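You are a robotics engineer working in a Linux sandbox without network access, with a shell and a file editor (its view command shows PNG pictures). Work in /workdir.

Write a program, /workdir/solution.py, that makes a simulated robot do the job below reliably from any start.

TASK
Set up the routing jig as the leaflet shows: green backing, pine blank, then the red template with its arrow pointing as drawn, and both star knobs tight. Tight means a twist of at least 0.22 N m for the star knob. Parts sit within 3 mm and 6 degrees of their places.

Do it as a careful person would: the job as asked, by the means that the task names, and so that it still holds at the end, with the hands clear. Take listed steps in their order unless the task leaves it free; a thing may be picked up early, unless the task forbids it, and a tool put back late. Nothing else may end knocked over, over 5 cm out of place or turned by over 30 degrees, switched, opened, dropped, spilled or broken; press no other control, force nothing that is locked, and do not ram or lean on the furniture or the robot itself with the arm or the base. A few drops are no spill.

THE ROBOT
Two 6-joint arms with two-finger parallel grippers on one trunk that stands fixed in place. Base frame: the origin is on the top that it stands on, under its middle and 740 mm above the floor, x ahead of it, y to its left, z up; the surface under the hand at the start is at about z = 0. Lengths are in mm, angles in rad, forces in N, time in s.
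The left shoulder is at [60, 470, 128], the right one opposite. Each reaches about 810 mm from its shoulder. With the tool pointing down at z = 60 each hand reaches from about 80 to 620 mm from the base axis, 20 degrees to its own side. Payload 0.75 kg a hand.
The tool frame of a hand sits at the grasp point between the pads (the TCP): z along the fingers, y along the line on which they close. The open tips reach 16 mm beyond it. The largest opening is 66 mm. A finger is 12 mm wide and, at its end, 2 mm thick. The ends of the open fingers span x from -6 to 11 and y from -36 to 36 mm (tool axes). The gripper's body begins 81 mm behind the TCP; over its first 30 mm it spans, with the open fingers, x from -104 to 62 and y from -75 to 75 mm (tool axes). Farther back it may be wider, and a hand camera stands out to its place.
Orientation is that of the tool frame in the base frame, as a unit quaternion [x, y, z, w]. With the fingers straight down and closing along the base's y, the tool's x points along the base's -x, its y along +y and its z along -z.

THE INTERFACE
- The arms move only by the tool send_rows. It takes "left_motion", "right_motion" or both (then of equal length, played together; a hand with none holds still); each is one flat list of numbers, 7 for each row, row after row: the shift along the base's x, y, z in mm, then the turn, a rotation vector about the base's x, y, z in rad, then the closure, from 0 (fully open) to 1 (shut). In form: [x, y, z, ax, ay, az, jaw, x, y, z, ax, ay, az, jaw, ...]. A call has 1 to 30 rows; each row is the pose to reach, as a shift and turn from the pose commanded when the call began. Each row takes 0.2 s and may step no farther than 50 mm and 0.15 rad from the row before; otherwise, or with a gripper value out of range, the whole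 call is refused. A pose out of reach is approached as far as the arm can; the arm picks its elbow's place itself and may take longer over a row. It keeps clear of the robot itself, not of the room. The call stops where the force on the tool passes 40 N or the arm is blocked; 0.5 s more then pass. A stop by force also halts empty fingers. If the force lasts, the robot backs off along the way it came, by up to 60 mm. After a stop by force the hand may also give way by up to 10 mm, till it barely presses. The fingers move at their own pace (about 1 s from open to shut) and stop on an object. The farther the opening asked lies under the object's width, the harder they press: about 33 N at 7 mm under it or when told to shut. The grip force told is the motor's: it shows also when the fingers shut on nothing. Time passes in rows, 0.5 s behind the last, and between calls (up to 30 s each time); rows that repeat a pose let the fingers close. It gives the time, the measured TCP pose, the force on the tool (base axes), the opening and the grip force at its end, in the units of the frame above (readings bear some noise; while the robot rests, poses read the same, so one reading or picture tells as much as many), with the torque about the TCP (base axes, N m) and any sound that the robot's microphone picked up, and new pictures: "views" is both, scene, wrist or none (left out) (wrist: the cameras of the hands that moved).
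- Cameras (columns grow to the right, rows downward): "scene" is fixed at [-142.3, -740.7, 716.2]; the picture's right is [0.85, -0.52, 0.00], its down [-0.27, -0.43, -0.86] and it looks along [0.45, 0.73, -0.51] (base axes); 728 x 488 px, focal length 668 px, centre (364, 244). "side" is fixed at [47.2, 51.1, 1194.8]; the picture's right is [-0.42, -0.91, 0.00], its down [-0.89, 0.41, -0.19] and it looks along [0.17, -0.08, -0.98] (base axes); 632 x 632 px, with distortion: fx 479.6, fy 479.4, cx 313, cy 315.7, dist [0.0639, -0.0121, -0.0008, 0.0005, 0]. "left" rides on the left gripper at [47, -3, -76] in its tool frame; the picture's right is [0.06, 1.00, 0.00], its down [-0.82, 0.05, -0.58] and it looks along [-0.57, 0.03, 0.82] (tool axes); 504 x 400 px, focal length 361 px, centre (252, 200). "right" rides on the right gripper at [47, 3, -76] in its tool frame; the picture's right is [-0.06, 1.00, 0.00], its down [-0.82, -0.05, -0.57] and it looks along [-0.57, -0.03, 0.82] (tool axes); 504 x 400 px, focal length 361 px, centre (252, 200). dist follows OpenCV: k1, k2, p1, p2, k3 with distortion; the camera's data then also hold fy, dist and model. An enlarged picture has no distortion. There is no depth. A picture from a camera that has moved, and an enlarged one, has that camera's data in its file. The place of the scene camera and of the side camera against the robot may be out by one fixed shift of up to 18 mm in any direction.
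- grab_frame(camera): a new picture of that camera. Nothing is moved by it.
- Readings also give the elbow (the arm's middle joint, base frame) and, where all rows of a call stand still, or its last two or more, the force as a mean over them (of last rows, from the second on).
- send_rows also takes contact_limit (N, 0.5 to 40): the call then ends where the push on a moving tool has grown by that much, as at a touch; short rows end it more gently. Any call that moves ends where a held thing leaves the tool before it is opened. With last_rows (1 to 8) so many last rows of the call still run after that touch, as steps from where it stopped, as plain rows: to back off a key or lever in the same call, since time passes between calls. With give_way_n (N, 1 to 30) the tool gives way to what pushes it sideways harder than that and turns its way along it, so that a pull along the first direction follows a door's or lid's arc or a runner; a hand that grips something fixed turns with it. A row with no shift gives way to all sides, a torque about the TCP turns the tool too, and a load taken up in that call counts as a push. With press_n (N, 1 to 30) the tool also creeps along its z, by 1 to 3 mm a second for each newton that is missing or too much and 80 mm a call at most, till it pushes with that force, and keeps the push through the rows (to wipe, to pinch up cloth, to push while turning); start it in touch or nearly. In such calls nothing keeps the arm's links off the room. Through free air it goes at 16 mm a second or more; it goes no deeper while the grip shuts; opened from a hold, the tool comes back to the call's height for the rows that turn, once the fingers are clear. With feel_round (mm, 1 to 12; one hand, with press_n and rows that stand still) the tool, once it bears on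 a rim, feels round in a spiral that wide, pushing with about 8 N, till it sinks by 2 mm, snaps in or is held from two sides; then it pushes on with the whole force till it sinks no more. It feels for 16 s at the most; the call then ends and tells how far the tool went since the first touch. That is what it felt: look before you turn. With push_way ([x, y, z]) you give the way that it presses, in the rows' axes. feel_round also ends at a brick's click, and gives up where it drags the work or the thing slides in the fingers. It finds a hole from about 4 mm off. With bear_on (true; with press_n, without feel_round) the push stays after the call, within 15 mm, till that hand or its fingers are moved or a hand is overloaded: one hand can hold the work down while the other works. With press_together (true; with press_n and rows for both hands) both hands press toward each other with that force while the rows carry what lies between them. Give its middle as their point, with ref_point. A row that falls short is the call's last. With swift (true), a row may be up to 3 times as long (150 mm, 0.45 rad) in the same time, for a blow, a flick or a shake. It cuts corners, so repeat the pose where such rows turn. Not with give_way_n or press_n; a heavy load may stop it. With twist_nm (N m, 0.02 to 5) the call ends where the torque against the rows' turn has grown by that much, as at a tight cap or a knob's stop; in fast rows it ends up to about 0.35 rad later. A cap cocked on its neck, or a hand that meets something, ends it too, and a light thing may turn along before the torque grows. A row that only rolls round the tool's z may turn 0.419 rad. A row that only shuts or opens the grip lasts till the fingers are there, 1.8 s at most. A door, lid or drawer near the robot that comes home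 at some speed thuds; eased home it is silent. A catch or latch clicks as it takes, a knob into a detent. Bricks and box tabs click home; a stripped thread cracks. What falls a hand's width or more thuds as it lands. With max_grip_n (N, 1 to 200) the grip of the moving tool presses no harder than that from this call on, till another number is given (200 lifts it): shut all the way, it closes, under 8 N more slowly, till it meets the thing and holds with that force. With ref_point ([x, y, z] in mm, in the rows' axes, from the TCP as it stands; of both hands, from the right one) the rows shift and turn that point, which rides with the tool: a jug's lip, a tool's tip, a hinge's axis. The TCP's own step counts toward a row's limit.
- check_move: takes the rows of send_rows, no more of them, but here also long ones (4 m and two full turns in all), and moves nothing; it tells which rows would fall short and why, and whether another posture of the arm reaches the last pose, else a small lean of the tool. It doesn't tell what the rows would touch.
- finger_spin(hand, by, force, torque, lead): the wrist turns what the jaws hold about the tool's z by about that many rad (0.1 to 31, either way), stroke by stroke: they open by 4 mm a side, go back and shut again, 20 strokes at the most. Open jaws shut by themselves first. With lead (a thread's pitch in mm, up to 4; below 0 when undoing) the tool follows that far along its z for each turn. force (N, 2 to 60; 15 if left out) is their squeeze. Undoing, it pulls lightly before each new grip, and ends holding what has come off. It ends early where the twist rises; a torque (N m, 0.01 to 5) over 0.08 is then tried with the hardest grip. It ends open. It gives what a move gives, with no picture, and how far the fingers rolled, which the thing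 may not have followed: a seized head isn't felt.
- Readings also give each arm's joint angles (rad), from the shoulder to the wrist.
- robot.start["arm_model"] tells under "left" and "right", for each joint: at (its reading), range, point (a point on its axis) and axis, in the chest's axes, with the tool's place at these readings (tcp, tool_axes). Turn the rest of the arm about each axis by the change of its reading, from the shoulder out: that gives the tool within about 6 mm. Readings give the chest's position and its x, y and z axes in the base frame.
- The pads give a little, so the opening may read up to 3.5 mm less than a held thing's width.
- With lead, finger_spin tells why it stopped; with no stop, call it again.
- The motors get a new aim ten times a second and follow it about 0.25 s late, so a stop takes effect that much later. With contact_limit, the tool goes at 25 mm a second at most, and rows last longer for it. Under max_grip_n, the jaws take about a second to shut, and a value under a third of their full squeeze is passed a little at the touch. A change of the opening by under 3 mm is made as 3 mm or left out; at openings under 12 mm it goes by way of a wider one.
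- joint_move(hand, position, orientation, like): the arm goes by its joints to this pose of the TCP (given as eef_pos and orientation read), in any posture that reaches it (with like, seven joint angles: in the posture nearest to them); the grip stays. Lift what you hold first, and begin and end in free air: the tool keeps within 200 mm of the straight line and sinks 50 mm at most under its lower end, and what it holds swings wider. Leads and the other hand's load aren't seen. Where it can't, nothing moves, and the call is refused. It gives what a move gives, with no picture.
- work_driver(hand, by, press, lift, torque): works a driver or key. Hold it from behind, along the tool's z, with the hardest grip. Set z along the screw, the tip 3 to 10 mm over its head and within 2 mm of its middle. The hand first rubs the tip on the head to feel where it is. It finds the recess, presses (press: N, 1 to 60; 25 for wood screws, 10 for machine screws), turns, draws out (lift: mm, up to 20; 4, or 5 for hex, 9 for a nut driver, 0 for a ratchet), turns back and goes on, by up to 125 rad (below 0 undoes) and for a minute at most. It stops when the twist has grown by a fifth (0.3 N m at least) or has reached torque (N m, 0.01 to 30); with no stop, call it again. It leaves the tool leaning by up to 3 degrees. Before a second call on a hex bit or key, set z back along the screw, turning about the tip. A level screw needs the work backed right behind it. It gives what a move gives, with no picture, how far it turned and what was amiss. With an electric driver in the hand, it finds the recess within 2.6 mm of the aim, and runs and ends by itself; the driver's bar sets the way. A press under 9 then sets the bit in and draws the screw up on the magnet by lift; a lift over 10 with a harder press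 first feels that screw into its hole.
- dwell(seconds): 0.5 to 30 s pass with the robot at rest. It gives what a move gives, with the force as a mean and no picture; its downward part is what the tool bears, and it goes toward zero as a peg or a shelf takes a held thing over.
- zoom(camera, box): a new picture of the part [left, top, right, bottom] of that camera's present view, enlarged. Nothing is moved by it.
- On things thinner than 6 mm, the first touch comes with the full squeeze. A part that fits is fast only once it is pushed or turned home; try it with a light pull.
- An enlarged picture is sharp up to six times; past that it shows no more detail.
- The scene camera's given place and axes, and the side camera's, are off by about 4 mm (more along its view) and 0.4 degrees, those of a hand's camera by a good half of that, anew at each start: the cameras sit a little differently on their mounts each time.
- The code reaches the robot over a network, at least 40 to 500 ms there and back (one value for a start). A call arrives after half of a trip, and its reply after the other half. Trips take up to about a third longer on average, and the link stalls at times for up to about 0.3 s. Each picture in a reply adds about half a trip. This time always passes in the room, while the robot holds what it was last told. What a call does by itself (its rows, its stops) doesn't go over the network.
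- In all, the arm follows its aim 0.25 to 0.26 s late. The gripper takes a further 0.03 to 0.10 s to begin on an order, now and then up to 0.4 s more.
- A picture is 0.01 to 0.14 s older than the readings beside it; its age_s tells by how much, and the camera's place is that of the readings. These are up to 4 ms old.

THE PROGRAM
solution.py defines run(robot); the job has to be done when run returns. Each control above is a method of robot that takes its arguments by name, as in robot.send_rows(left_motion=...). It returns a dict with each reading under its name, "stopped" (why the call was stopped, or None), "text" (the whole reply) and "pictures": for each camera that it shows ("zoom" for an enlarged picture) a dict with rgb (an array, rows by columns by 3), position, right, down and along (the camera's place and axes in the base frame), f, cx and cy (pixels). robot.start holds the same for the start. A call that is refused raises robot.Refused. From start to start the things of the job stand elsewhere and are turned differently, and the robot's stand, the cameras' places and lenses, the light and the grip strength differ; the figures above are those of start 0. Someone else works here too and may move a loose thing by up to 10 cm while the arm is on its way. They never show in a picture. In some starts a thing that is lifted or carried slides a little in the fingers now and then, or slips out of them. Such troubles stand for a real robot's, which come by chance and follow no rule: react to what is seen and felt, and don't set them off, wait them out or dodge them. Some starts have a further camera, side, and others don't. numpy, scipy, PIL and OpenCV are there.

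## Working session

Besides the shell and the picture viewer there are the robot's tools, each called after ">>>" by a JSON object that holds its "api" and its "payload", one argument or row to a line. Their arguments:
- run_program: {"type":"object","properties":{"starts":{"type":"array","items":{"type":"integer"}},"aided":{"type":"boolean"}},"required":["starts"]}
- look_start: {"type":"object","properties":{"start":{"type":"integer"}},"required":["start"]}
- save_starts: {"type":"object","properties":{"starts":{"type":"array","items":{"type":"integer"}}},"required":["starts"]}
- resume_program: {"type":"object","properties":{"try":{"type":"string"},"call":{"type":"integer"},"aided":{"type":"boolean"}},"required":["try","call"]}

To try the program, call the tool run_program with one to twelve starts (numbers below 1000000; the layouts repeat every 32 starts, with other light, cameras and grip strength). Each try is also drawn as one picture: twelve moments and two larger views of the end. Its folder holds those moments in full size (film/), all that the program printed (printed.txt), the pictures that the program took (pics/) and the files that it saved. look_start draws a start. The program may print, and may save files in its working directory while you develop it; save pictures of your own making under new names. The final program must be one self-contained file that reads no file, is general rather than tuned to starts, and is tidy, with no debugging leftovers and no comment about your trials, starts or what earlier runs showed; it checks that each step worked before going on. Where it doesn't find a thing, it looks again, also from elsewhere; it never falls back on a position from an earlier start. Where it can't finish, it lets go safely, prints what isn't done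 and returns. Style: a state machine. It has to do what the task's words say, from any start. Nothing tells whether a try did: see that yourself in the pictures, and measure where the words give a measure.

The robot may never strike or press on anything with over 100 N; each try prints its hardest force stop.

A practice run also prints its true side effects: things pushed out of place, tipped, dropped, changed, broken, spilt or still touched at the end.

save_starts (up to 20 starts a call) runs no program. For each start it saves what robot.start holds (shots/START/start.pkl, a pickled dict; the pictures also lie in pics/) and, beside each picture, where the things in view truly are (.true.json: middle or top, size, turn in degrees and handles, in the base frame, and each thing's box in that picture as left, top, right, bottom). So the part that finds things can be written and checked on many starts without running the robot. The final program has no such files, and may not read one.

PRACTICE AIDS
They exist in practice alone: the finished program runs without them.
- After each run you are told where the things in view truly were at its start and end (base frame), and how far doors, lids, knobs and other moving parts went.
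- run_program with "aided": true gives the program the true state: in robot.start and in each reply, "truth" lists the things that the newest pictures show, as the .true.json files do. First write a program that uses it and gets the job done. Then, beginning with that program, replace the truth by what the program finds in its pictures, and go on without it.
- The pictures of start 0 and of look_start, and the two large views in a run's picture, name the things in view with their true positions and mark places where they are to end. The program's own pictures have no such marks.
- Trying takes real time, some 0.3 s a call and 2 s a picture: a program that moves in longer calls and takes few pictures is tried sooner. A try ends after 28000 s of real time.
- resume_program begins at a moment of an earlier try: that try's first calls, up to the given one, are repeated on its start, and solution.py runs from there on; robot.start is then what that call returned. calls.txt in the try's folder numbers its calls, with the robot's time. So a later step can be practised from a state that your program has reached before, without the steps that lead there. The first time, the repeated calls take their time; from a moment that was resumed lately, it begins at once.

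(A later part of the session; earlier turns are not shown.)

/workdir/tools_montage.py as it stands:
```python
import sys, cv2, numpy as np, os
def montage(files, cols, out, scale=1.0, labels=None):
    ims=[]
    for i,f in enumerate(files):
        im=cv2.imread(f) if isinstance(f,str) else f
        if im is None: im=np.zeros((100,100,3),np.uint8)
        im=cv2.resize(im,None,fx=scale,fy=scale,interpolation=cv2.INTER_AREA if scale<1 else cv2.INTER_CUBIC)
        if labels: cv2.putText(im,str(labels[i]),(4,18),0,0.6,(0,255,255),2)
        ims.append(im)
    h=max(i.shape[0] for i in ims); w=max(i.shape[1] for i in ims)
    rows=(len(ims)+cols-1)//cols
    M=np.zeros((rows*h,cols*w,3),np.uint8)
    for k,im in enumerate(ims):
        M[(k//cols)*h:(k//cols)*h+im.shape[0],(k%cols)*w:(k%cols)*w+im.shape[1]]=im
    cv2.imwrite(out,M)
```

View /workdir/tmp/scene0.png

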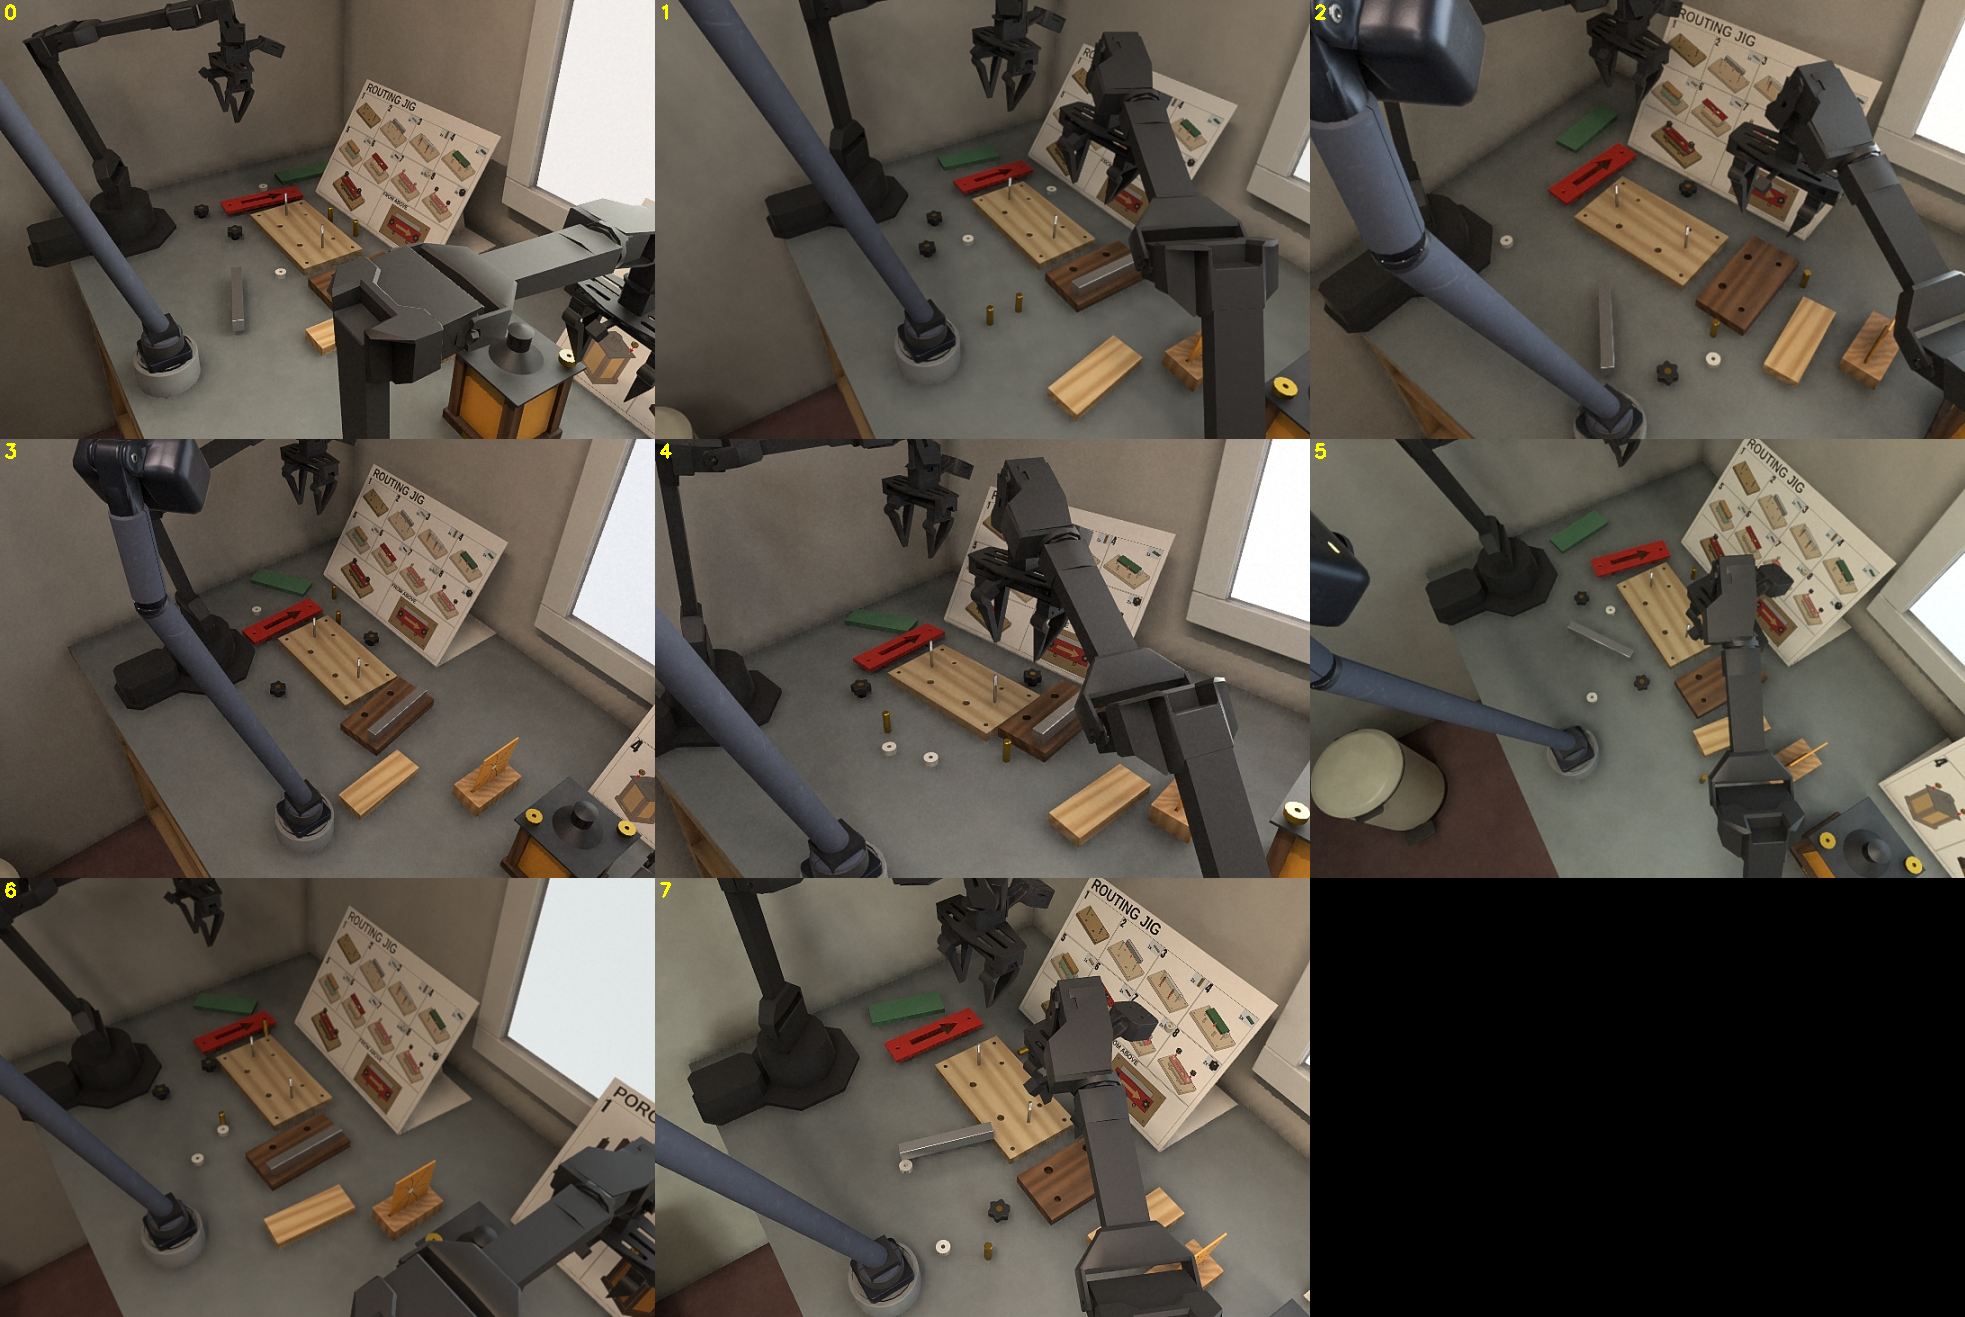

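```bash
cd /workdir; python3 -c "
from tools_montage import *
for b in range(0,32,8):
    montage([f'shots/{i}/pics/000_side.png' for i in range(b,b+8)],3,f'tmp/side{b}.png',1.0,list(range(b,b+8)))
"
python3 - <<'EOF'
import json,glob,pickle
for s in range(32):
    things={}
    for c in ['side','scene','left','right']:
        for t in json.load(open(f'shots/{s}/pics/000_{c}.true.json'))['things']:
            things[(t['name'],tuple(t['centre']))]=t
    d=pickle.load(open(f'shots/{s}/start.pkl','rb'))
    print(s,'L',d['left_eef_pos'],'R',d['right_eef_pos'], 'sh',d['arm_model']['left']['point'][1],d['arm_model']['right']['point'][1], d['chest position'], list(d['pictures'].keys()))
    for k,t in sorted(things.items()):
        if t['name'] in('amber pane','thumb nut'): continue
        print('    ',t['name'],t['centre'],t['yaw'],t['tilt'],t['foot_top_z'], {a:b for a,b in t.items() if a not in('name','centre','yaw','tilt','foot_top_z','box','size')})
EOF
```

```text
0 L [288.2, 353.6, 282.2] R [394.5, -470.3, 202.1] sh [60.0, 470.0, 0.0] [60.0, -470.0, 0.0] [0.1, 0.1, 127.9] ['scene', 'right', 'left', 'side']
     aluminum fence [166.0, 99.0, 18.0] -113.0 0 [0.0, 35.0] {}
     arrow template [374.0, 423.0, 16.0] -6.0 0 [12.0, 20.0] {}
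     fiberboard backing [541.0, 512.0, 6.0] -5.0 0 [0.0, 12.0] {}
     lantern roof [378.0, -355.0, 165.0] -90.0 0 [138.0, 192.0] {}
     pine blank [306.0, -65.0, 10.0] -179.0 0 [0.0, 19.0] {}
     spacer collar [279.0, 145.0, 5.0] -176.0 0 [0.0, 10.0] {}
     spacer collar [412.0, 496.0, 5.0] 138.0 0 [0.0, 10.0] {}
     star knob [230.0, 448.0, 12.0] 61.0 0 [0.0, 24.0] {}
     star knob [259.0, 321.0, 12.0] -114.0 0 [0.0, 24.0] {}
     stop peg [472.0, 271.0, 20.0] 157.0 0 [0.0, 40.0] {}
     stop peg [489.0, 192.0, 20.0] 24.0 0 [0.0, 40.0] {}
1 L [277.3, 221.0, 295.5] R [285.8, -21.9, 238.6] sh [60.0, 470.0, 0.0] [60.0, -470.0, 0.0] [-0.1, 0.0, 128.0] ['scene', 'right', 'left', 'side']
     aluminum fence [350.0, -28.0, 27.0] -1.0 0 [9.0, 44.0] {}
     arrow template [362.0, 377.0, 16.0] -2.0 0 [12.0, 20.0] {}
     cracked pane [358.0, -233.0, 67.0] 0.0 3 [8.0, 127.0] {}
     fiberboard backing [363.0, 498.0, 6.0] -10.0 0 [0.0, 12.0] {}
     pane stand [358.0, -230.0, 15.0] 0.0 0 [0.0, 30.0] {}
     peg holder [350.0, -5.0, 10.0] -91.0 0 [0.0, 20.0] {}
     pine blank [196.0, -168.0, 10.0] 8.0 0 [0.0, 19.0] {}
     spacer collar [196.0, 214.0, 5.0] 50.0 0 [0.0, 10.0] {}
     spacer collar [452.0, 268.0, 5.0] 39.0 0 [0.0, 10.0] {}
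     star knob [109.0, 222.0, 12.0] -168.0 0 [0.0, 24.0] {}
     star knob [166.0, 304.0, 12.0] 9.0 0 [0.0, 24.0] {}
     stop peg [119.0, 8.0, 20.0] -50.0 0 [0.0, 40.0] {}
     stop peg [177.0, 7.0, 20.0] 171.0 0 [0.0, 40.0] {}
     template rest [362.0, 377.0, 6.0] -2.0 0 [0.0, 12.0] {}
2 L [400.1, 301.7, 240.6] R [284.3, -43.6, 259.4] sh [60.0, 470.0, 0.0] [60.0, -470.0, 0.0] [-0.1, -0.0, 128.0] ['scene', 'right', 'left', 'side']
     aluminum fence [125.0, 116.0, 18.0] 43.0 0 [0.0, 35.0] {}
     arrow template [381.0, 373.0, 16.0] -5.0 0 [12.0, 20.0] {}
     cracked pane [358.0, -233.0, 67.0] 0.0 3 [8.0, 127.0] {}
     fiberboard backing [485.0, 483.0, 6.0] -176.0 0 [0.0, 12.0] {}
     pane stand [358.0, -230.0, 15.0] 0.0 0 [0.0, 30.0] {}
     peg holder [348.0, -10.0, 10.0] -90.0 0 [0.0, 20.0] {}
     pine blank [304.0, -133.0, 10.0] 5.0 0 [0.0, 19.0] {}
     routing jig leaflet [595.0, 173.0, 133.0] -90.0 0 [0.0, 265.0] {}
     spacer collar [153.0, 380.0, 5.0] -130.0 0 [0.0, 10.0] {}
     spacer collar [190.0, -45.0, 5.0] 105.0 0 [0.0, 10.0] {}
     star knob [123.0, -7.0, 12.0] 163.0 0 [0.0, 24.0] {}
     star knob [462.0, 200.0, 12.0] -8.0 0 [0.0, 24.0] {}
     stop peg [230.0, -19.0, 20.0] 171.0 0 [0.0, 40.0] {}
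     stop peg [408.0, -83.0, 20.0] 63.0 0 [0.0, 40.0] {}
     template rest [381.0, 373.0, 6.0] -5.0 0 [0.0, 12.0] {}
3 L [346.2, 468.4, 297.6] R [394.4, -470.4, 201.9] sh [60.0, 470.0, 0.0] [60.0, -470.0, 0.0] [-0.0, -0.0, 128.0] ['scene', 'right', 'left', 'side']
     aluminum fence [281.0, 83.0, 27.0] 10.0 0 [9.0, 44.0] {}
     arrow template [263.0, 466.0, 16.0] 2.0 0 [12.0, 20.0] {}
     fiberboard backing [348.0, 605.0, 6.0] 120.0 0 [0.0, 12.0] {}
     lantern frame [278.0, -305.0, 76.0] -90.0 0 [0.0, 151.0] {}
     lantern leaflet [542.0, -455.0, 133.0] -90.0 0 [0.0, 265.0] {}
     lantern roof [278.0, -305.0, 165.0] -90.0 0 [138.0, 192.0] {}
     pine blank [157.0, -11.0, 10.0] -174.0 0 [0.0, 19.0] {}
     scrap tray [308.0, -540.0, 13.0] -90.0 0 [0.0, 25.0] {}
     spacer collar [22.0, 293.0, 5.0] 85.0 0 [0.0, 10.0] {}
     spacer collar [239.0, 545.0, 5.0] -130.0 0 [0.0, 10.0] {}
     star knob [134.0, 289.0, 12.0] -67.0 0 [0.0, 24.0] {}
     star knob [390.0, 296.0, 12.0] 0.0 0 [0.0, 24.0] {}
     stop peg [370.0, 393.0, 20.0] -162.0 0 [0.0, 40.0] {}
     stop peg [421.0, 478.0, 20.0] 146.0 0 [0.0, 40.0] {}
4 L [414.8, 322.3, 240.6] R [287.4, -9.6, 238.3] sh [60.0, 470.0, 0.0] [60.0, -470.0, 0.0] [0.1, 0.0, 127.9] ['scene', 'right', 'left', 'side']
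     aluminum fence [433.0, -1.0, 27.0] 2.0 0 [9.0, 44.0] {}
     arrow template [398.0, 378.0, 16.0] 0.0 0 [12.0, 20.0] {}
     cracked pane [408.0, -233.0, 67.0] 0.0 3 [8.0, 127.0] {}
     fiberboard backing [444.0, 499.0, 6.0] -65.0 0 [0.0, 12.0] {}
     pane stand [408.0, -230.0, 15.0] 0.0 0 [0.0, 30.0] {}
     peg holder [433.0, 22.0, 10.0] -88.0 0 [0.0, 20.0] {}
     pine blank [327.0, -140.0, 10.0] -7.0 0 [0.0, 19.0] {}
     routing jig leaflet [646.0, 202.0, 133.0] -89.0 0 [0.0, 265.0] {}
     spacer collar [197.0, 165.0, 5.0] 17.0 0 [0.0, 10.0] {}
     spacer collar [226.0, 100.0, 5.0] -55.0 0 [0.0, 10.0] {}
     star knob [257.0, 318.0, 12.0] -41.0 0 [0.0, 24.0] {}
     star knob [494.0, 119.0, 12.0] -15.0 0 [0.0, 24.0] {}
     stop peg [225.0, 205.0, 20.0] 75.0 0 [0.0, 40.0] {}
     stop peg [308.0, 18.0, 20.0] -39.0 0 [0.0, 40.0] {}
     template rest [398.0, 378.0, 6.0] 0.0 0 [0.0, 12.0] {}
5 L [323.2, 403.7, 319.8] R [286.9, -18.5, 237.9] sh [60.0, 470.0, 0.0] [60.0, -470.0, 0.0] [-0.0, -0.0, 127.9] ['scene', 'right', 'left', 'side']
     aluminum fence [163.0, 199.0, 18.0] 122.0 0 [0.0, 35.0] {}
     arrow template [338.0, 374.0, 16.0] -10.0 0 [12.0, 20.0] {}
     cracked pane [358.0, -233.0, 67.0] 0.0 3 [8.0, 127.0] {}
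     fiberboard backing [268.0, 523.0, 6.0] 12.0 0 [0.0, 12.0] {}
     pane stand [358.0, -230.0, 15.0] 0.0 0 [0.0, 30.0] {}
     peg holder [348.0, -10.0, 10.0] -90.0 0 [0.0, 20.0] {}
     pine blank [303.0, -114.0, 10.0] -7.0 0 [0.0, 19.0] {}
     routing jig leaflet [587.0, 160.0, 133.0] -87.0 0 [0.0, 265.0] {}
     spacer collar [87.0, 93.0, 5.0] 24.0 0 [0.0, 10.0] {}
     spacer collar [225.0, 268.0, 5.0] -177.0 0 [0.0, 10.0] {}
     star knob [179.0, 326.0, 12.0] 88.0 0 [0.0, 24.0] {}
     star knob [195.0, 68.0, 12.0] 41.0 0 [0.0, 24.0] {}
     stop peg [197.0, -169.0, 20.0] -95.0 0 [0.0, 40.0] {}
     stop peg [448.0, 256.0, 20.0] -95.0 0 [0.0, 40.0] {}
     template rest [338.0, 374.0, 6.0] -10.0 0 [0.0, 12.0] {}
6 L [304.4, 414.1, 296.1] R [394.7, -469.2, 201.7] sh [60.0, 470.0, 0.0] [60.0, -470.0, 0.0] [-0.2, -0.0, 128.1] ['scene', 'right', 'left', 'side']
     aluminum fence [278.0, 23.0, 27.0] 2.0 0 [9.0, 44.0] {}
     arrow template [348.0, 428.0, 16.0] 0.0 0 [12.0, 20.0] {}
     fiberboard backing [385.0, 548.0, 6.0] 133.0 0 [0.0, 12.0] {}
     lantern frame [328.0, -355.0, 76.0] -90.0 0 [0.0, 151.0] {}
     lantern roof [328.0, -355.0, 165.0] -90.0 0 [138.0, 192.0] {}
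     pine blank [213.0, -91.0, 10.0] -5.0 0 [0.0, 19.0] {}
     spacer collar [109.0, 138.0, 5.0] 29.0 0 [0.0, 10.0] {}
     spacer collar [183.0, 176.0, 5.0] -109.0 0 [0.0, 10.0] {}
     star knob [124.0, 339.0, 12.0] -17.0 0 [0.0, 24.0] {}
     star knob [245.0, 359.0, 12.0] 66.0 0 [0.0, 24.0] {}
     stop peg [191.0, 191.0, 20.0] -17.0 0 [0.0, 40.0] {}
     stop peg [409.0, 395.0, 20.0] -160.0 29 [-2.0, 41.0] {}
7 L [292.4, 200.5, 289.6] R [286.0, -26.5, 238.5] sh [60.0, 470.0, 0.0] [60.0, -470.0, 0.0] [-0.0, -0.0, 128.0] ['scene', 'right', 'left', 'side']
     aluminum fence [195.0, 154.0, 21.0] -19.0 3 [-1.0, 42.0] {}
     arrow template [309.0, 391.0, 16.0] -2.0 0 [12.0, 20.0] {}
     cracked pane [358.0, -233.0, 67.0] 0.0 3 [8.0, 127.0] {}
     fiberboard backing [302.0, 496.0, 6.0] 163.0 0 [0.0, 12.0] {}
     lantern roof [328.0, -405.0, 165.0] -90.0 0 [138.0, 192.0] {}
     pane stand [358.0, -230.0, 15.0] 0.0 0 [0.0, 30.0] {}
     peg holder [348.0, -10.0, 10.0] -90.0 0 [0.0, 20.0] {}
     pine blank [364.0, -133.0, 10.0] 1.0 0 [0.0, 19.0] {}
     routing jig leaflet [592.0, 160.0, 133.0] -90.0 0 [0.0, 265.0] {}
     spacer collar [97.0, 1.0, 5.0] 172.0 0 [0.0, 10.0] {}
     spacer collar [118.0, 159.0, 5.0] 120.0 0 [0.0, 10.0] {}
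     star knob [200.0, 2.0, 12.0] 164.0 0 [0.0, 24.0] {}
     star knob [439.0, 84.0, 12.0] -95.0 0 [0.0, 24.0] {}
     stop peg [148.0, -46.0, 20.0] 113.0 0 [0.0, 40.0] {}
     stop peg [444.0, 267.0, 6.0] 89.0 90 [-2.0, 13.0] {}
     template rest [309.0, 391.0, 6.0] -2.0 0 [0.0, 12.0] {}
8 L [344.0, 238.2, 240.8] R [394.6, -469.8, 202.1] sh [60.0, 470.0, 0.0] [60.0, -470.0, 0.0] [-0.2, 0.0, 127.9] ['scene', 'right', 'left', 'side']
     aluminum fence [428.0, 36.0, 27.0] 4.0 0 [9.0, 44.0] {}
     arrow template [263.0, 406.0, 16.0] 26.0 0 [12.0, 20.0] {}
     fiberboard backing [351.0, 562.0, 6.0] -9.0 0 [0.0, 12.0] {}
     lantern roof [378.0, -355.0, 165.0] -90.0 0 [138.0, 192.0] {}
     pine blank [462.0, -74.0, 10.0] -15.0 0 [0.0, 19.0] {}
     spacer collar [299.0, -17.0, 5.0] -138.0 0 [0.0, 10.0] {}
     spacer collar [497.0, 236.0, 5.0] -6.0 0 [0.0, 10.0] {}
     star knob [136.0, 220.0, 12.0] 95.0 0 [0.0, 24.0] {}
     star knob [498.0, 327.0, 12.0] 7.0 0 [0.0, 24.0] {}
     stop peg [217.0, -63.0, 20.0] -90.0 0 [0.0, 40.0] {}
     stop peg [527.0, 276.0, 20.0] 122.0 0 [0.0, 40.0] {}
9 L [328.4, 260.0, 290.1] R [341.3, -85.8, 238.3] sh [60.0, 470.0, 0.0] [60.0, -470.0, 0.0] [0.1, -0.0, 127.9] ['scene', 'right', 'left', 'side']
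     aluminum fence [187.0, 279.0, 18.0] -113.0 0 [0.0, 35.0] {}
     arrow template [398.0, 378.0, 16.0] 0.0 0 [12.0, 20.0] {}
     cracked pane [408.0, -233.0, 67.0] 0.0 3 [8.0, 127.0] {}
     fiberboard backing [409.0, 490.0, 6.0] 142.0 0 [0.0, 12.0] {}
     lantern roof [378.0, -405.0, 165.0] -90.0 0 [138.0, 192.0] {}
     pane stand [408.0, -230.0, 15.0] 0.0 0 [0.0, 30.0] {}
     peg holder [398.0, -10.0, 10.0] -90.0 0 [0.0, 20.0] {}
     pine blank [265.0, -117.0, 10.0] 6.0 0 [0.0, 19.0] {}
     spacer collar [229.0, 152.0, 5.0] 63.0 0 [0.0, 10.0] {}
     spacer collar [252.0, 307.0, 5.0] -151.0 0 [0.0, 10.0] {}
     star knob [127.0, 44.0, 12.0] -110.0 0 [0.0, 24.0] {}
     star knob [296.0, 81.0, 12.0] 82.0 0 [0.0, 24.0] {}
     stop peg [205.0, 101.0, 20.0] -170.0 0 [0.0, 40.0] {}
     stop peg [556.0, -69.0, 20.0] -77.0 0 [0.0, 40.0] {}
     template rest [398.0, 378.0, 6.0] 0.0 0 [0.0, 12.0] {}
10 L [266.7, 389.6, 287.4] R [394.8, -469.4, 202.2] sh [60.0, 470.0, 0.0] [60.0, -470.0, 0.0] [-0.0, 0.1, 127.8] ['scene', 'right', 'left', 'side']
     aluminum fence [411.0, 240.0, 25.0] 170.0 0 [7.0, 42.0] {}
     arrow template [408.0, 475.0, 16.0] -5.0 0 [12.0, 20.0] {}
     fiberboard backing [406.0, 588.0, 6.0] -161.0 0 [0.0, 12.0] {}
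     lantern roof [378.0, -305.0, 165.0] -90.0 0 [138.0, 192.0] {}
     pine blank [444.0, -31.0, 10.0] 19.0 0 [0.0, 19.0] {}
     scrap tray [408.0, -540.0, 13.0] -90.0 0 [0.0, 25.0] {}
     spacer collar [174.0, 236.0, 5.0] 109.0 0 [0.0, 10.0] {}
     spacer collar [254.0, 278.0, 5.0] 160.0 0 [0.0, 10.0] {}
     star knob [200.0, 419.0, 12.0] -153.0 0 [0.0, 24.0] {}
     star knob [255.0, 120.0, 12.0] -8.0 0 [0.0, 24.0] {}
     stop peg [173.0, 37.0, 20.0] 106.0 0 [0.0, 40.0] {}
     stop peg [218.0, 361.0, 20.0] -102.0 0 [0.0, 40.0] {}
11 L [292.2, 345.4, 308.5] R [394.6, -469.5, 202.4] sh [60.0, 470.0, 0.0] [60.0, -470.0, 0.0] [-0.1, 0.2, 127.9] ['scene', 'right', 'left', 'side']
     aluminum fence [165.0, 94.0, 18.0] 9.0 0 [0.0, 35.0] {}
     arrow template [348.0, 418.0, 16.0] 8.0 0 [12.0, 20.0] {}
     fiberboard backing [538.0, 489.0, 6.0] 126.0 0 [0.0, 12.0] {}
     lantern roof [378.0, -355.0, 165.0] -90.0 0 [138.0, 192.0] {}
     pine blank [432.0, -98.0, 10.0] 5.0 0 [0.0, 19.0] {}
     spacer collar [98.0, 268.0, 5.0] -177.0 0 [0.0, 10.0] {}
     spacer collar [287.0, -79.0, 5.0] 1.0 0 [0.0, 10.0] {}
     star knob [159.0, 153.0, 12.0] -83.0 0 [0.0, 24.0] {}
     star knob [219.0, 268.0, 12.0] -168.0 0 [0.0, 24.0] {}
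     stop peg [249.0, 210.0, 20.0] -104.0 0 [0.0, 40.0] {}
     stop peg [311.0, 279.0, 20.0] -16.0 0 [0.0, 40.0] {}
12 L [304.2, 413.3, 284.8] R [395.2, -470.7, 202.4] sh [60.0, 470.0, 0.0] [60.0, -470.0, 0.0] [-0.0, -0.0, 127.9] ['scene', 'right', 'left', 'side']
     aluminum fence [93.0, 30.0, 18.0] -102.0 0 [0.0, 35.0] {}
     arrow template [327.0, 407.0, 16.0] 5.0 0 [12.0, 20.0] {}
     fiberboard backing [356.0, 506.0, 6.0] 178.0 0 [0.0, 12.0] {}
     lantern frame [328.0, -405.0, 76.0] -90.0 0 [0.0, 151.0] {}
     lantern roof [328.0, -405.0, 165.0] -90.0 0 [138.0, 192.0] {}
     pine blank [347.0, -104.0, 10.0] 2.0 0 [0.0, 19.0] {}
     spacer collar [189.0, 149.0, 5.0] -28.0 0 [0.0, 10.0] {}
     spacer collar [198.0, 346.0, 5.0] 160.0 0 [0.0, 10.0] {}
     star knob [190.0, 291.0, 12.0] 152.0 0 [0.0, 24.0] {}
     star knob [447.0, 216.0, 12.0] -97.0 0 [0.0, 24.0] {}
     stop peg [169.0, 185.0, 20.0] 87.0 0 [0.0, 40.0] {}
     stop peg [353.0, 330.0, 20.0] -9.0 0 [0.0, 40.0] {}
13 L [341.8, 240.5, 241.1] R [344.1, -71.8, 238.4] sh [60.0, 470.0, 0.0] [60.0, -470.0, 0.0] [-0.0, 0.0, 128.2] ['scene', 'right', 'left', 'side']
     aluminum fence [473.0, -21.0, 18.0] -90.0 0 [0.0, 35.0] {}
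     arrow template [290.0, 404.0, 16.0] -1.0 0 [12.0, 20.0] {}
     cracked pane [358.0, -233.0, 67.0] 0.0 3 [8.0, 127.0] {}
     fiberboard backing [377.0, 502.0, 6.0] 1.0 0 [0.0, 12.0] {}
     pane stand [358.0, -230.0, 15.0] 0.0 0 [0.0, 30.0] {}
     peg holder [348.0, -10.0, 10.0] -90.0 0 [0.0, 20.0] {}
     pine blank [221.0, -112.0, 10.0] 0.0 0 [0.0, 19.0] {}
     routing jig leaflet [592.0, 195.0, 133.0] -90.0 0 [0.0, 265.0] {}
     spacer collar [241.0, 158.0, 5.0] -148.0 0 [0.0, 10.0] {}
     spacer collar [419.0, 363.0, 5.0] 101.0 0 [0.0, 10.0] {}
     star knob [178.0, 204.0, 12.0] 73.0 0 [0.0, 24.0] {}
     star knob [189.0, 116.0, 12.0] -91.0 0 [0.0, 24.0] {}
     stop peg [336.0, -92.0, 20.0] 77.0 0 [0.0, 40.0] {}
     stop peg [443.0, 133.0, 20.0] -104.0 0 [0.0, 40.0] {}
     template rest [290.0, 404.0, 6.0] -1.0 0 [0.0, 12.0] {}
14 L [319.7, 151.3, 272.0] R [275.9, -81.7, 288.5] sh [60.0, 470.0, 0.0] [60.0, -470.0, 0.0] [-0.0, 0.2, 128.0] ['scene', 'right', 'left', 'side']
     aluminum fence [192.0, -29.0, 10.0] 89.0 90 [0.0, 20.0] {}
     arrow template [370.0, 410.0, 16.0] -1.0 0 [12.0, 20.0] {}
     cracked pane [358.0, -233.0, 67.0] 0.0 3 [8.0, 127.0] {}
     fiberboard backing [442.0, 242.0, 6.0] -86.0 0 [0.0, 12.0] {}
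     lantern roof [328.0, -405.0, 165.0] -90.0 0 [138.0, 192.0] {}
     pane stand [358.0, -230.0, 15.0] 0.0 0 [0.0, 30.0] {}
     peg holder [307.0, -22.0, 10.0] -91.0 0 [0.0, 20.0] {}
     pine blank [356.0, -138.0, 10.0] 5.0 0 [0.0, 19.0] {}
     routing jig leaflet [593.0, 176.0, 133.0] -89.0 0 [0.0, 265.0] {}
     spacer collar [229.0, 384.0, 5.0] -167.0 0 [0.0, 10.0] {}
     spacer collar [446.0, 25.0, 5.0] -175.0 0 [0.0, 10.0] {}
     star knob [178.0, 272.0, 12.0] 109.0 0 [0.0, 24.0] {}
     star knob [211.0, 190.0, 12.0] 177.0 0 [0.0, 24.0] {}
     stop peg [248.0, -103.0, 6.0] 16.0 90 [-2.0, 13.0] {}
     stop peg [462.0, 24.0, 20.0] -109.0 0 [0.0, 40.0] {}
15 L [281.5, 215.4, 317.4] R [286.7, -17.8, 238.4] sh [60.0, 470.0, 0.0] [60.0, -470.0, 0.0] [-0.1, -0.0, 128.1] ['scene', 'right', 'left', 'side']
     aluminum fence [417.0, 15.0, 27.0] -1.0 0 [9.0, 44.0] {}
     arrow template [284.0, 428.0, 16.0] 2.0 0 [12.0, 20.0] {}
     cracked pane [408.0, -183.0, 67.0] 0.0 3 [8.0, 127.0] {}
< truncated lines 223-245 >
...0 [0.0, 24.0] {}
     star knob [256.0, 361.0, 12.0] -180.0 0 [0.0, 24.0] {}
     stop peg [267.0, 143.0, 20.0] -76.0 0 [0.0, 40.0] {}
     stop peg [365.0, -98.0, 20.0] -61.0 0 [0.0, 40.0] {}
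     template rest [397.0, 419.0, 6.0] -5.0 0 [0.0, 12.0] {}
17 L [320.8, 268.9, 289.9] R [346.6, -56.5, 238.3] sh [60.0, 470.0, 0.0] [60.0, -470.0, 0.0] [-0.3, 0.0, 127.9] ['scene', 'right', 'left', 'side']
     aluminum fence [425.0, -24.0, 27.0] 5.0 0 [9.0, 44.0] {}
     arrow template [392.0, 366.0, 16.0] 0.0 0 [12.0, 20.0] {}
     cracked pane [408.0, -233.0, 67.0] 0.0 3 [8.0, 127.0] {}
     fiberboard backing [435.0, 481.0, 6.0] 169.0 0 [0.0, 12.0] {}
     lantern roof [378.0, -405.0, 165.0] -90.0 0 [138.0, 192.0] {}
     pane stand [408.0, -230.0, 15.0] 0.0 0 [0.0, 30.0] {}
     peg holder [423.0, -1.0, 10.0] -85.0 0 [0.0, 20.0] {}
     pine blank [175.0, -122.0, 10.0] -176.0 0 [0.0, 19.0] {}
     spacer collar [182.0, 7.0, 5.0] -44.0 0 [0.0, 10.0] {}
     spacer collar [204.0, 161.0, 5.0] 25.0 0 [0.0, 10.0] {}
     star knob [265.0, 178.0, 12.0] -143.0 0 [0.0, 24.0] {}
     star knob [289.0, 261.0, 12.0] -116.0 0 [0.0, 24.0] {}
     stop peg [232.0, 12.0, 20.0] 158.0 0 [0.0, 40.0] {}
     stop peg [515.0, 311.0, 20.0] 54.0 0 [0.0, 40.0] {}
     template rest [392.0, 366.0, 6.0] 0.0 0 [0.0, 12.0] {}
18 L [353.0, 439.8, 300.3] R [394.4, -468.7, 202.2] sh [60.0, 470.0, 0.0] [60.0, -470.0, 0.0] [-0.0, 0.0, 127.9] ['scene', 'right', 'left', 'side']
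     aluminum fence [152.0, 176.0, 18.0] 0.0 0 [0.0, 35.0] {}
     arrow template [338.0, 365.0, 16.0] 3.0 0 [12.0, 20.0] {}
     fiberboard backing [264.0, 493.0, 6.0] 47.0 0 [0.0, 12.0] {}
     lantern roof [328.0, -405.0, 165.0] -90.0 0 [138.0, 192.0] {}
     pine blank [268.0, -105.0, 10.0] -2.0 0 [0.0, 19.0] {}
     spacer collar [198.0, 42.0, 5.0] -24.0 0 [0.0, 10.0] {}
     spacer collar [420.0, 300.0, 5.0] 101.0 0 [0.0, 10.0] {}
     star knob [141.0, 304.0, 12.0] 158.0 0 [0.0, 24.0] {}
     star knob [228.0, 245.0, 12.0] -70.0 0 [0.0, 24.0] {}
     stop peg [103.0, 128.0, 20.0] 19.0 0 [0.0, 40.0] {}
     stop peg [151.0, 115.0, 20.0] -6.0 0 [0.0, 40.0] {}
19 L [305.4, 286.3, 264.5] R [287.4, -7.4, 238.0] sh [60.0, 470.0, 0.0] [60.0, -470.0, 0.0] [0.1, -0.1, 128.1] ['scene', 'right', 'left', 'side']
     aluminum fence [213.0, 125.0, 23.0] -129.0 5 [-2.0, 47.0] {}
     arrow template [374.0, 382.0, 16.0] 2.0 0 [12.0, 20.0] {}
     cracked pane [358.0, -233.0, 67.0] 0.0 3 [8.0, 127.0] {}
     fiberboard backing [244.0, 521.0, 6.0] 170.0 0 [0.0, 12.0] {}
     pane stand [358.0, -230.0, 15.0] 0.0 0 [0.0, 30.0] {}
     peg holder [348.0, -10.0, 10.0] -90.0 0 [0.0, 20.0] {}
     pine blank [422.0, -124.0, 10.0] -4.0 0 [0.0, 19.0] {}
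     routing jig leaflet [592.0, 195.0, 133.0] -90.0 0 [0.0, 265.0] {}
     spacer collar [257.0, 172.0, 5.0] -177.0 0 [0.0, 10.0] {}
     spacer collar [448.0, 140.0, 5.0] -164.0 0 [0.0, 10.0] {}
     star knob [115.0, 202.0, 12.0] -94.0 0 [0.0, 24.0] {}
     star knob [213.0, 394.0, 12.0] -145.0 0 [0.0, 24.0] {}
     stop peg [214.0, 230.0, 20.0] -162.0 0 [0.0, 40.0] {}
     stop peg [468.0, -5.0, 20.0] -23.0 0 [0.0, 40.0] {}
     template rest [374.0, 382.0, 6.0] 2.0 0 [0.0, 12.0] {}
20 L [302.6, 184.3, 271.8] R [339.0, -92.4, 238.5] sh [60.0, 470.0, 0.0] [60.0, -470.0, 0.0] [0.0, 0.0, 127.9] ['scene', 'right', 'left', 'side']
     aluminum fence [373.0, -30.0, 27.0] -3.0 0 [9.0, 44.0] {}
     arrow template [378.0, 377.0, 16.0] -4.0 0 [12.0, 20.0] {}
     cracked pane [358.0, -233.0, 67.0] 0.0 3 [8.0, 127.0] {}
     fiberboard backing [385.0, 476.0, 6.0] 18.0 0 [0.0, 12.0] {}
     lantern roof [328.0, -405.0, 165.0] -90.0 0 [138.0, 192.0] {}
     pane stand [358.0, -230.0, 15.0] 0.0 0 [0.0, 30.0] {}
     peg holder [374.0, -7.0, 10.0] -93.0 0 [0.0, 20.0] {}
     pine blank [388.0, -146.0, 10.0] 4.0 0 [0.0, 19.0] {}
     spacer collar [212.0, 346.0, 5.0] -11.0 0 [0.0, 10.0] {}
     spacer collar [444.0, 315.0, 5.0] -71.0 0 [0.0, 10.0] {}
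     star knob [217.0, 228.0, 12.0] 117.0 0 [0.0, 24.0] {}
     star knob [447.0, 165.0, 12.0] -91.0 0 [0.0, 24.0] {}
     stop peg [123.0, 80.0, 20.0] 42.0 0 [0.0, 40.0] {}
     stop peg [207.0, 109.0, 20.0] -111.0 0 [0.0, 40.0] {}
     template rest [378.0, 377.0, 6.0] -4.0 0 [0.0, 12.0] {}
21 L [351.3, 226.1, 240.6] R [286.2, -26.8, 238.7] sh [60.0, 470.0, 0.0] [60.0, -470.0, 0.0] [-0.0, 0.2, 128.0] ['scene', 'right', 'left', 'side']
     aluminum fence [173.0, 188.0, 18.0] -6.0 0 [0.0, 35.0] {}
     arrow template [364.0, 374.0, 16.0] -6.0 0 [12.0, 20.0] {}
     cracked pane [358.0, -233.0, 67.0] 0.0 3 [8.0, 127.0] {}
     fiberboard backing [296.0, 508.0, 6.0] -130.0 0 [0.0, 12.0] {}
     pane stand [358.0, -230.0, 15.0] 0.0 0 [0.0, 30.0] {}
     peg holder [348.0, -10.0, 10.0] -90.0 0 [0.0, 20.0] {}
     pine blank [395.0, -154.0, 10.0] 1.0 0 [0.0, 19.0] {}
     routing jig leaflet [592.0, 195.0, 133.0] -90.0 0 [0.0, 265.0] {}
     spacer collar [113.0, 261.0, 5.0] -110.0 0 [0.0, 10.0] {}
     spacer collar [462.0, 134.0, 5.0] -66.0 0 [0.0, 10.0] {}
     star knob [202.0, 86.0, 12.0] 149.0 0 [0.0, 24.0] {}
     star knob [438.0, 237.0, 12.0] 69.0 0 [0.0, 24.0] {}
     stop peg [112.0, 79.0, 20.0] 22.0 0 [0.0, 40.0] {}
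     stop peg [488.0, -64.0, 20.0] -127.0 0 [0.0, 40.0] {}
     template rest [364.0, 374.0, 6.0] -6.0 0 [0.0, 12.0] {}
22 L [317.5, 272.7, 241.2] R [286.7, -18.2, 238.3] sh [60.0, 470.0, 0.0] [60.0, -470.0, 0.0] [-0.0, -0.0, 128.0] ['scene', 'right', 'left', 'side']
     aluminum fence [173.0, -63.0, 18.0] 82.0 0 [0.0, 35.0] {}
     arrow template [323.0, 380.0, 16.0] 0.0 0 [12.0, 20.0] {}
     cracked pane [358.0, -233.0, 67.0] 0.0 3 [8.0, 127.0] {}
     fiberboard backing [286.0, 481.0, 6.0] -24.0 0 [0.0, 12.0] {}
     pane stand [358.0, -230.0, 15.0] 0.0 0 [0.0, 30.0] {}
     peg holder [348.0, -10.0, 10.0] -90.0 0 [0.0, 20.0] {}
     pine blank [362.0, -139.0, 10.0] 12.0 0 [0.0, 19.0] {}
     routing jig leaflet [598.0, 240.0, 133.0] -90.0 0 [0.0, 265.0] {}
     spacer collar [195.0, 120.0, 5.0] 61.0 0 [0.0, 10.0] {}
     spacer collar [227.0, 197.0, 5.0] -47.0 0 [0.0, 10.0] {}
     star knob [182.0, 57.0, 12.0] -83.0 0 [0.0, 24.0] {}
     star knob [205.0, 267.0, 12.0] -74.0 0 [0.0, 24.0] {}
     stop peg [439.0, 161.0, 20.0] -28.0 0 [0.0, 40.0] {}
     stop peg [451.0, 222.0, 20.0] 78.0 0 [0.0, 40.0] {}
     template rest [323.0, 380.0, 6.0] 0.0 0 [0.0, 12.0] {}
23 L [374.2, 322.7, 240.6] R [394.7, -471.5, 202.2] sh [60.0, 470.0, 0.0] [60.0, -470.0, 0.0] [0.1, -0.2, 128.0] ['scene', 'right', 'left', 'side']
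     aluminum fence [140.0, 158.0, 18.0] 51.0 0 [0.0, 35.0] {}
     arrow template [255.0, 375.0, 16.0] 11.0 0 [12.0, 20.0] {}
     fiberboard backing [338.0, 496.0, 6.0] -17.0 0 [0.0, 12.0] {}
     lantern frame [328.0, -405.0, 76.0] -90.0 0 [0.0, 151.0] {}
     lantern roof [328.0, -405.0, 165.0] -90.0 0 [138.0, 192.0] {}
     pine blank [360.0, -110.0, 10.0] 8.0 0 [0.0, 19.0] {}
     spacer collar [174.0, 93.0, 5.0] 90.0 0 [0.0, 10.0] {}
     spacer collar [215.0, 26.0, 5.0] 139.0 0 [0.0, 10.0] {}
     star knob [197.0, -41.0, 12.0] -42.0 0 [0.0, 24.0] {}
     star knob [437.0, 251.0, 12.0] -177.0 0 [0.0, 24.0] {}
     stop peg [232.0, 169.0, 20.0] -167.0 0 [0.0, 40.0] {}
     stop peg [438.0, 116.0, 20.0] -171.0 0 [0.0, 40.0] {}
24 L [293.1, 198.8, 265.8] R [346.7, -61.7, 238.1] sh [60.0, 470.0, 0.0] [60.0, -470.0, 0.0] [-0.2, 0.2, 127.9] ['scene', 'right', 'left', 'side']
     aluminum fence [325.0, 76.0, 25.0] -32.0 2 [4.0, 45.0] {}
     arrow template [333.0, 419.0, 16.0] 2.0 0 [12.0, 20.0] {}
     cracked pane [408.0, -233.0, 67.0] 0.0 3 [8.0, 127.0] {}
     fiberboard backing [277.0, 521.0, 6.0] 159.0 0 [0.0, 12.0] {}
     lantern roof [378.0, -405.0, 165.0] -90.0 0 [138.0, 192.0] {}
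     pane stand [408.0, -230.0, 15.0] 0.0 0 [0.0, 30.0] {}
     peg holder [398.0, -10.0, 10.0] -90.0 0 [0.0, 20.0] {}
     pine blank [525.0, -118.0, 10.0] -4.0 0 [0.0, 19.0] {}
     spacer collar [230.0, 171.0, 5.0] -42.0 0 [0.0, 10.0] {}
     spacer collar [495.0, 417.0, 5.0] -70.0 0 [0.0, 10.0] {}
     star knob [133.0, 183.0, 12.0] 138.0 0 [0.0, 24.0] {}
     star knob [274.0, 328.0, 12.0] -81.0 0 [0.0, 24.0] {}
     stop peg [256.0, -79.0, 20.0] -125.0 0 [0.0, 40.0] {}
     stop peg [502.0, 253.0, 20.0] 174.0 0 [0.0, 40.0] {}
     template rest [333.0, 419.0, 6.0] 2.0 0 [0.0, 12.0] {}
25 L [350.3, 228.5, 240.5] R [285.4, -28.1, 237.8] sh [60.0, 470.0, 0.0] [60.0, -470.0, 0.0] [0.1, -0.1, 127.9] ['scene', 'right', 'left', 'side']
     aluminum fence [457.0, -114.0, 18.0] -94.0 0 [0.0, 35.0] {}
     arrow template [280.0, 419.0, 16.0] 1.0 0 [12.0, 20.0] {}
     cracked pane [358.0, -233.0, 67.0] 0.0 3 [8.0, 127.0] {}
     fiberboard backing [432.0, 500.0, 6.0] 174.0 0 [0.0, 12.0] {}
     pane stand [358.0, -230.0, 15.0] 0.0 0 [0.0, 30.0] {}
     peg holder [348.0, -10.0, 10.0] -90.0 0 [0.0, 20.0] {}
     pine blank [331.0, -108.0, 10.0] 6.0 0 [0.0, 19.0] {}
     routing jig leaflet [589.0, 110.0, 133.0] -89.0 0 [0.0, 265.0] {}
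     spacer collar [167.0, 313.0, 5.0] -153.0 0 [0.0, 10.0] {}
     spacer collar [439.0, 329.0, 5.0] 51.0 0 [0.0, 10.0] {}
     star knob [98.0, 214.0, 12.0] -102.0 0 [0.0, 24.0] {}
     star knob [205.0, 217.0, 12.0] 153.0 0 [0.0, 24.0] {}
     stop peg [159.0, 69.0, 20.0] 17.0 0 [0.0, 40.0] {}
     stop peg [434.0, 235.0, 20.0] 57.0 0 [0.0, 40.0] {}
     template rest [280.0, 419.0, 6.0] 1.0 0 [0.0, 12.0] {}
26 L [293.1, 299.5, 343.1] R [394.9, -469.4, 202.2] sh [60.0, 470.0, 0.0] [60.0, -470.0, 0.0] [-0.1, 0.1, 128.0] ['scene', 'right', 'left', 'side']
     aluminum fence [260.0, 48.0, 18.0] 80.0 0 [0.0, 35.0] {}
     arrow template [398.0, 378.0, 16.0] 0.0 0 [12.0, 20.0] {}
     fiberboard backing [330.0, 498.0, 6.0] -72.0 0 [0.0, 12.0] {}
     lantern frame [378.0, -405.0, 76.0] -90.0 0 [0.0, 151.0] {}
     lantern roof [378.0, -405.0, 165.0] -90.0 0 [138.0, 192.0] {}
     pine blank [326.0, -123.0, 10.0] 178.0 0 [0.0, 19.0] {}
     scrap tray [408.0, -640.0, 13.0] -90.0 0 [0.0, 25.0] {}
     spacer collar [197.0, 63.0, 5.0] -78.0 0 [0.0, 10.0] {}
     spacer collar [415.0, 439.0, 5.0] -149.0 0 [0.0, 10.0] {}
     star knob [133.0, 285.0, 12.0] -122.0 0 [0.0, 24.0] {}
     star knob [531.0, 530.0, 12.0] 85.0 0 [0.0, 24.0] {}
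     stop peg [468.0, 320.0, 20.0] 31.0 0 [0.0, 40.0] {}
     stop peg [482.0, 257.0, 20.0] 44.0 0 [0.0, 40.0] {}
27 L [338.4, 326.7, 283.8] R [394.8, -471.3, 202.2] sh [60.0, 470.0, 0.0] [60.0, -470.0, 0.0] [-0.2, 0.1, 128.1] ['scene', 'right', 'left', 'side']
     aluminum fence [173.0, -3.0, 18.0] -46.0 0 [0.0, 35.0] {}
     arrow template [348.0, 375.0, 16.0] -2.0 0 [12.0, 20.0] {}
     fiberboard backing [379.0, 490.0, 6.0] 140.0 0 [0.0, 12.0] {}
     lantern frame [328.0, -405.0, 76.0] -90.0 0 [0.0, 151.0] {}
     lantern roof [328.0, -405.0, 165.0] -90.0 0 [138.0, 192.0] {}
     pine blank [380.0, -122.0, 10.0] -12.0 0 [0.0, 19.0] {}
     spacer collar [439.0, 250.0, 5.0] -151.0 0 [0.0, 10.0] {}
     spacer collar [447.0, 308.0, 5.0] -146.0 0 [0.0, 10.0] {}
     star knob [140.0, 154.0, 12.0] -148.0 0 [0.0, 24.0] {}
     star knob [197.0, 237.0, 12.0] -120.0 0 [0.0, 24.0] {}
     stop peg [150.0, 263.0, 20.0] 141.0 0 [0.0, 40.0] {}
     stop peg [362.0, 43.0, 20.0] -19.0 0 [0.0, 40.0] {}
28 L [361.3, 426.3, 310.9] R [394.6, -469.4, 201.8] sh [60.0, 470.0, 0.0] [60.0, -470.0, 0.0] [-0.1, 0.1, 127.9] ['scene', 'right', 'left', 'side']
     aluminum fence [359.0, -25.0, 27.0] 7.0 0 [9.0, 44.0] {}
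     arrow template [348.0, 378.0, 16.0] 0.0 0 [12.0, 20.0] {}
     fiberboard backing [397.0, 499.0, 6.0] -30.0 0 [0.0, 12.0] {}
     lantern frame [328.0, -405.0, 76.0] -90.0 0 [0.0, 151.0] {}
     lantern roof [328.0, -405.0, 165.0] -90.0 0 [138.0, 192.0] {}
     pine blank [507.0, -164.0, 10.0] -144.0 0 [0.0, 19.0] {}
     spacer collar [460.0, 194.0, 5.0] -169.0 0 [0.0, 10.0] {}
     spacer collar [465.0, 379.0, 5.0] 79.0 0 [0.0, 10.0] {}
     star knob [120.0, 128.0, 12.0] -46.0 0 [0.0, 24.0] {}
     star knob [201.0, 383.0, 12.0] 77.0 0 [0.0, 24.0] {}
     stop peg [159.0, 270.0, 20.0] 114.0 0 [0.0, 40.0] {}
     stop peg [177.0, 178.0, 20.0] -180.0 0 [0.0, 40.0] {}
29 L [325.1, 476.0, 297.3] R [394.9, -469.7, 202.3] sh [60.0, 470.0, 0.0] [60.0, -470.0, 0.0] [0.1, 0.0, 128.0] ['scene', 'right', 'left', 'side']
     aluminum fence [415.0, 8.0, 27.0] -100.0 0 [9.0, 44.0] {}
     arrow template [383.0, 457.0, 16.0] -2.0 0 [12.0, 20.0] {}
     fiberboard backing [346.0, 547.0, 6.0] 12.0 0 [0.0, 12.0] {}
     lantern frame [378.0, -355.0, 76.0] -90.0 0 [0.0, 151.0] {}
     lantern roof [378.0, -355.0, 165.0] -90.0 0 [138.0, 192.0] {}
     pine blank [206.0, 67.0, 10.0] 13.0 0 [0.0, 19.0] {}
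     scrap tray [408.0, -590.0, 13.0] -90.0 0 [0.0, 25.0] {}
     spacer collar [225.0, 451.0, 5.0] 26.0 0 [0.0, 10.0] {}
     spacer collar [475.0, 375.0, 5.0] 50.0 0 [0.0, 10.0] {}
     star knob [198.0, 373.0, 12.0] -102.0 0 [0.0, 24.0] {}
     star knob [296.0, -42.0, 12.0] 3.0 0 [0.0, 24.0] {}
     stop peg [257.0, 292.0, 20.0] 69.0 0 [0.0, 40.0] {}
     stop peg [294.0, 216.0, 20.0] 156.0 0 [0.0, 40.0] {}
30 L [314.9, 275.8, 287.3] R [394.9, -471.6, 202.4] sh [60.0, 470.0, 0.0] [60.0, -470.0, 0.0] [-0.1, 0.1, 127.9] ['scene', 'right', 'left', 'side']
     aluminum fence [341.0, -24.0, 27.0] 14.0 0 [9.0, 44.0] {}
     arrow template [335.0, 365.0, 16.0] 2.0 0 [12.0, 20.0] {}
     fiberboard backing [413.0, 502.0, 6.0] 53.0 0 [0.0, 12.0] {}
     lantern frame [328.0, -405.0, 76.0] -90.0 0 [0.0, 151.0] {}
     lantern leaflet [592.0, -555.0, 133.0] -90.0 0 [0.0, 265.0] {}
     lantern roof [328.0, -405.0, 165.0] -90.0 0 [138.0, 192.0] {}
     pine blank [389.0, -126.0, 10.0] 10.0 0 [0.0, 19.0] {}
     spacer collar [269.0, 433.0, 5.0] 151.0 0 [0.0, 10.0] {}
     spacer collar [463.0, 120.0, 5.0] 162.0 0 [0.0, 10.0] {}
     star knob [189.0, 346.0, 12.0] -138.0 0 [0.0, 24.0] {}
     star knob [454.0, 239.0, 12.0] -28.0 0 [0.0, 24.0] {}
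     stop peg [231.0, 182.0, 20.0] 117.0 0 [0.0, 40.0] {}
     stop peg [451.0, 169.0, 20.0] 93.0 0 [0.0, 40.0] {}
31 L [315.4, 275.3, 311.0] R [394.9, -471.5, 202.0] sh [60.0, 470.0, 0.0] [60.0, -470.0, 0.0] [0.0, -0.2, 128.0] ['scene', 'right', 'left', 'side']
     aluminum fence [122.0, 155.0, 18.0] -2.0 0 [0.0, 35.0] {}
     arrow template [345.0, 385.0, 16.0] -5.0 0 [12.0, 20.0] {}
     fiberboard backing [382.0, 537.0, 6.0] -10.0 0 [0.0, 12.0] {}
     lantern frame [328.0, -405.0, 76.0] -90.0 0 [0.0, 151.0] {}
     lantern roof [328.0, -405.0, 165.0] -90.0 0 [138.0, 192.0] {}
     pine blank [378.0, -123.0, 10.0] 163.0 0 [0.0, 19.0] {}
     spacer collar [169.0, 362.0, 5.0] 2.0 0 [0.0, 10.0] {}
     spacer collar [222.0, 72.0, 5.0] -71.0 0 [0.0, 10.0] {}
     star knob [163.0, 232.0, 12.0] -178.0 0 [0.0, 24.0] {}
     star knob [239.0, 245.0, 12.0] 28.0 0 [0.0, 24.0] {}
     stop peg [107.0, -24.0, 20.0] -178.0 0 [0.0, 40.0] {}
     stop peg [324.0, 58.0, 20.0] 29.0 0 [0.0, 40.0] {}
```

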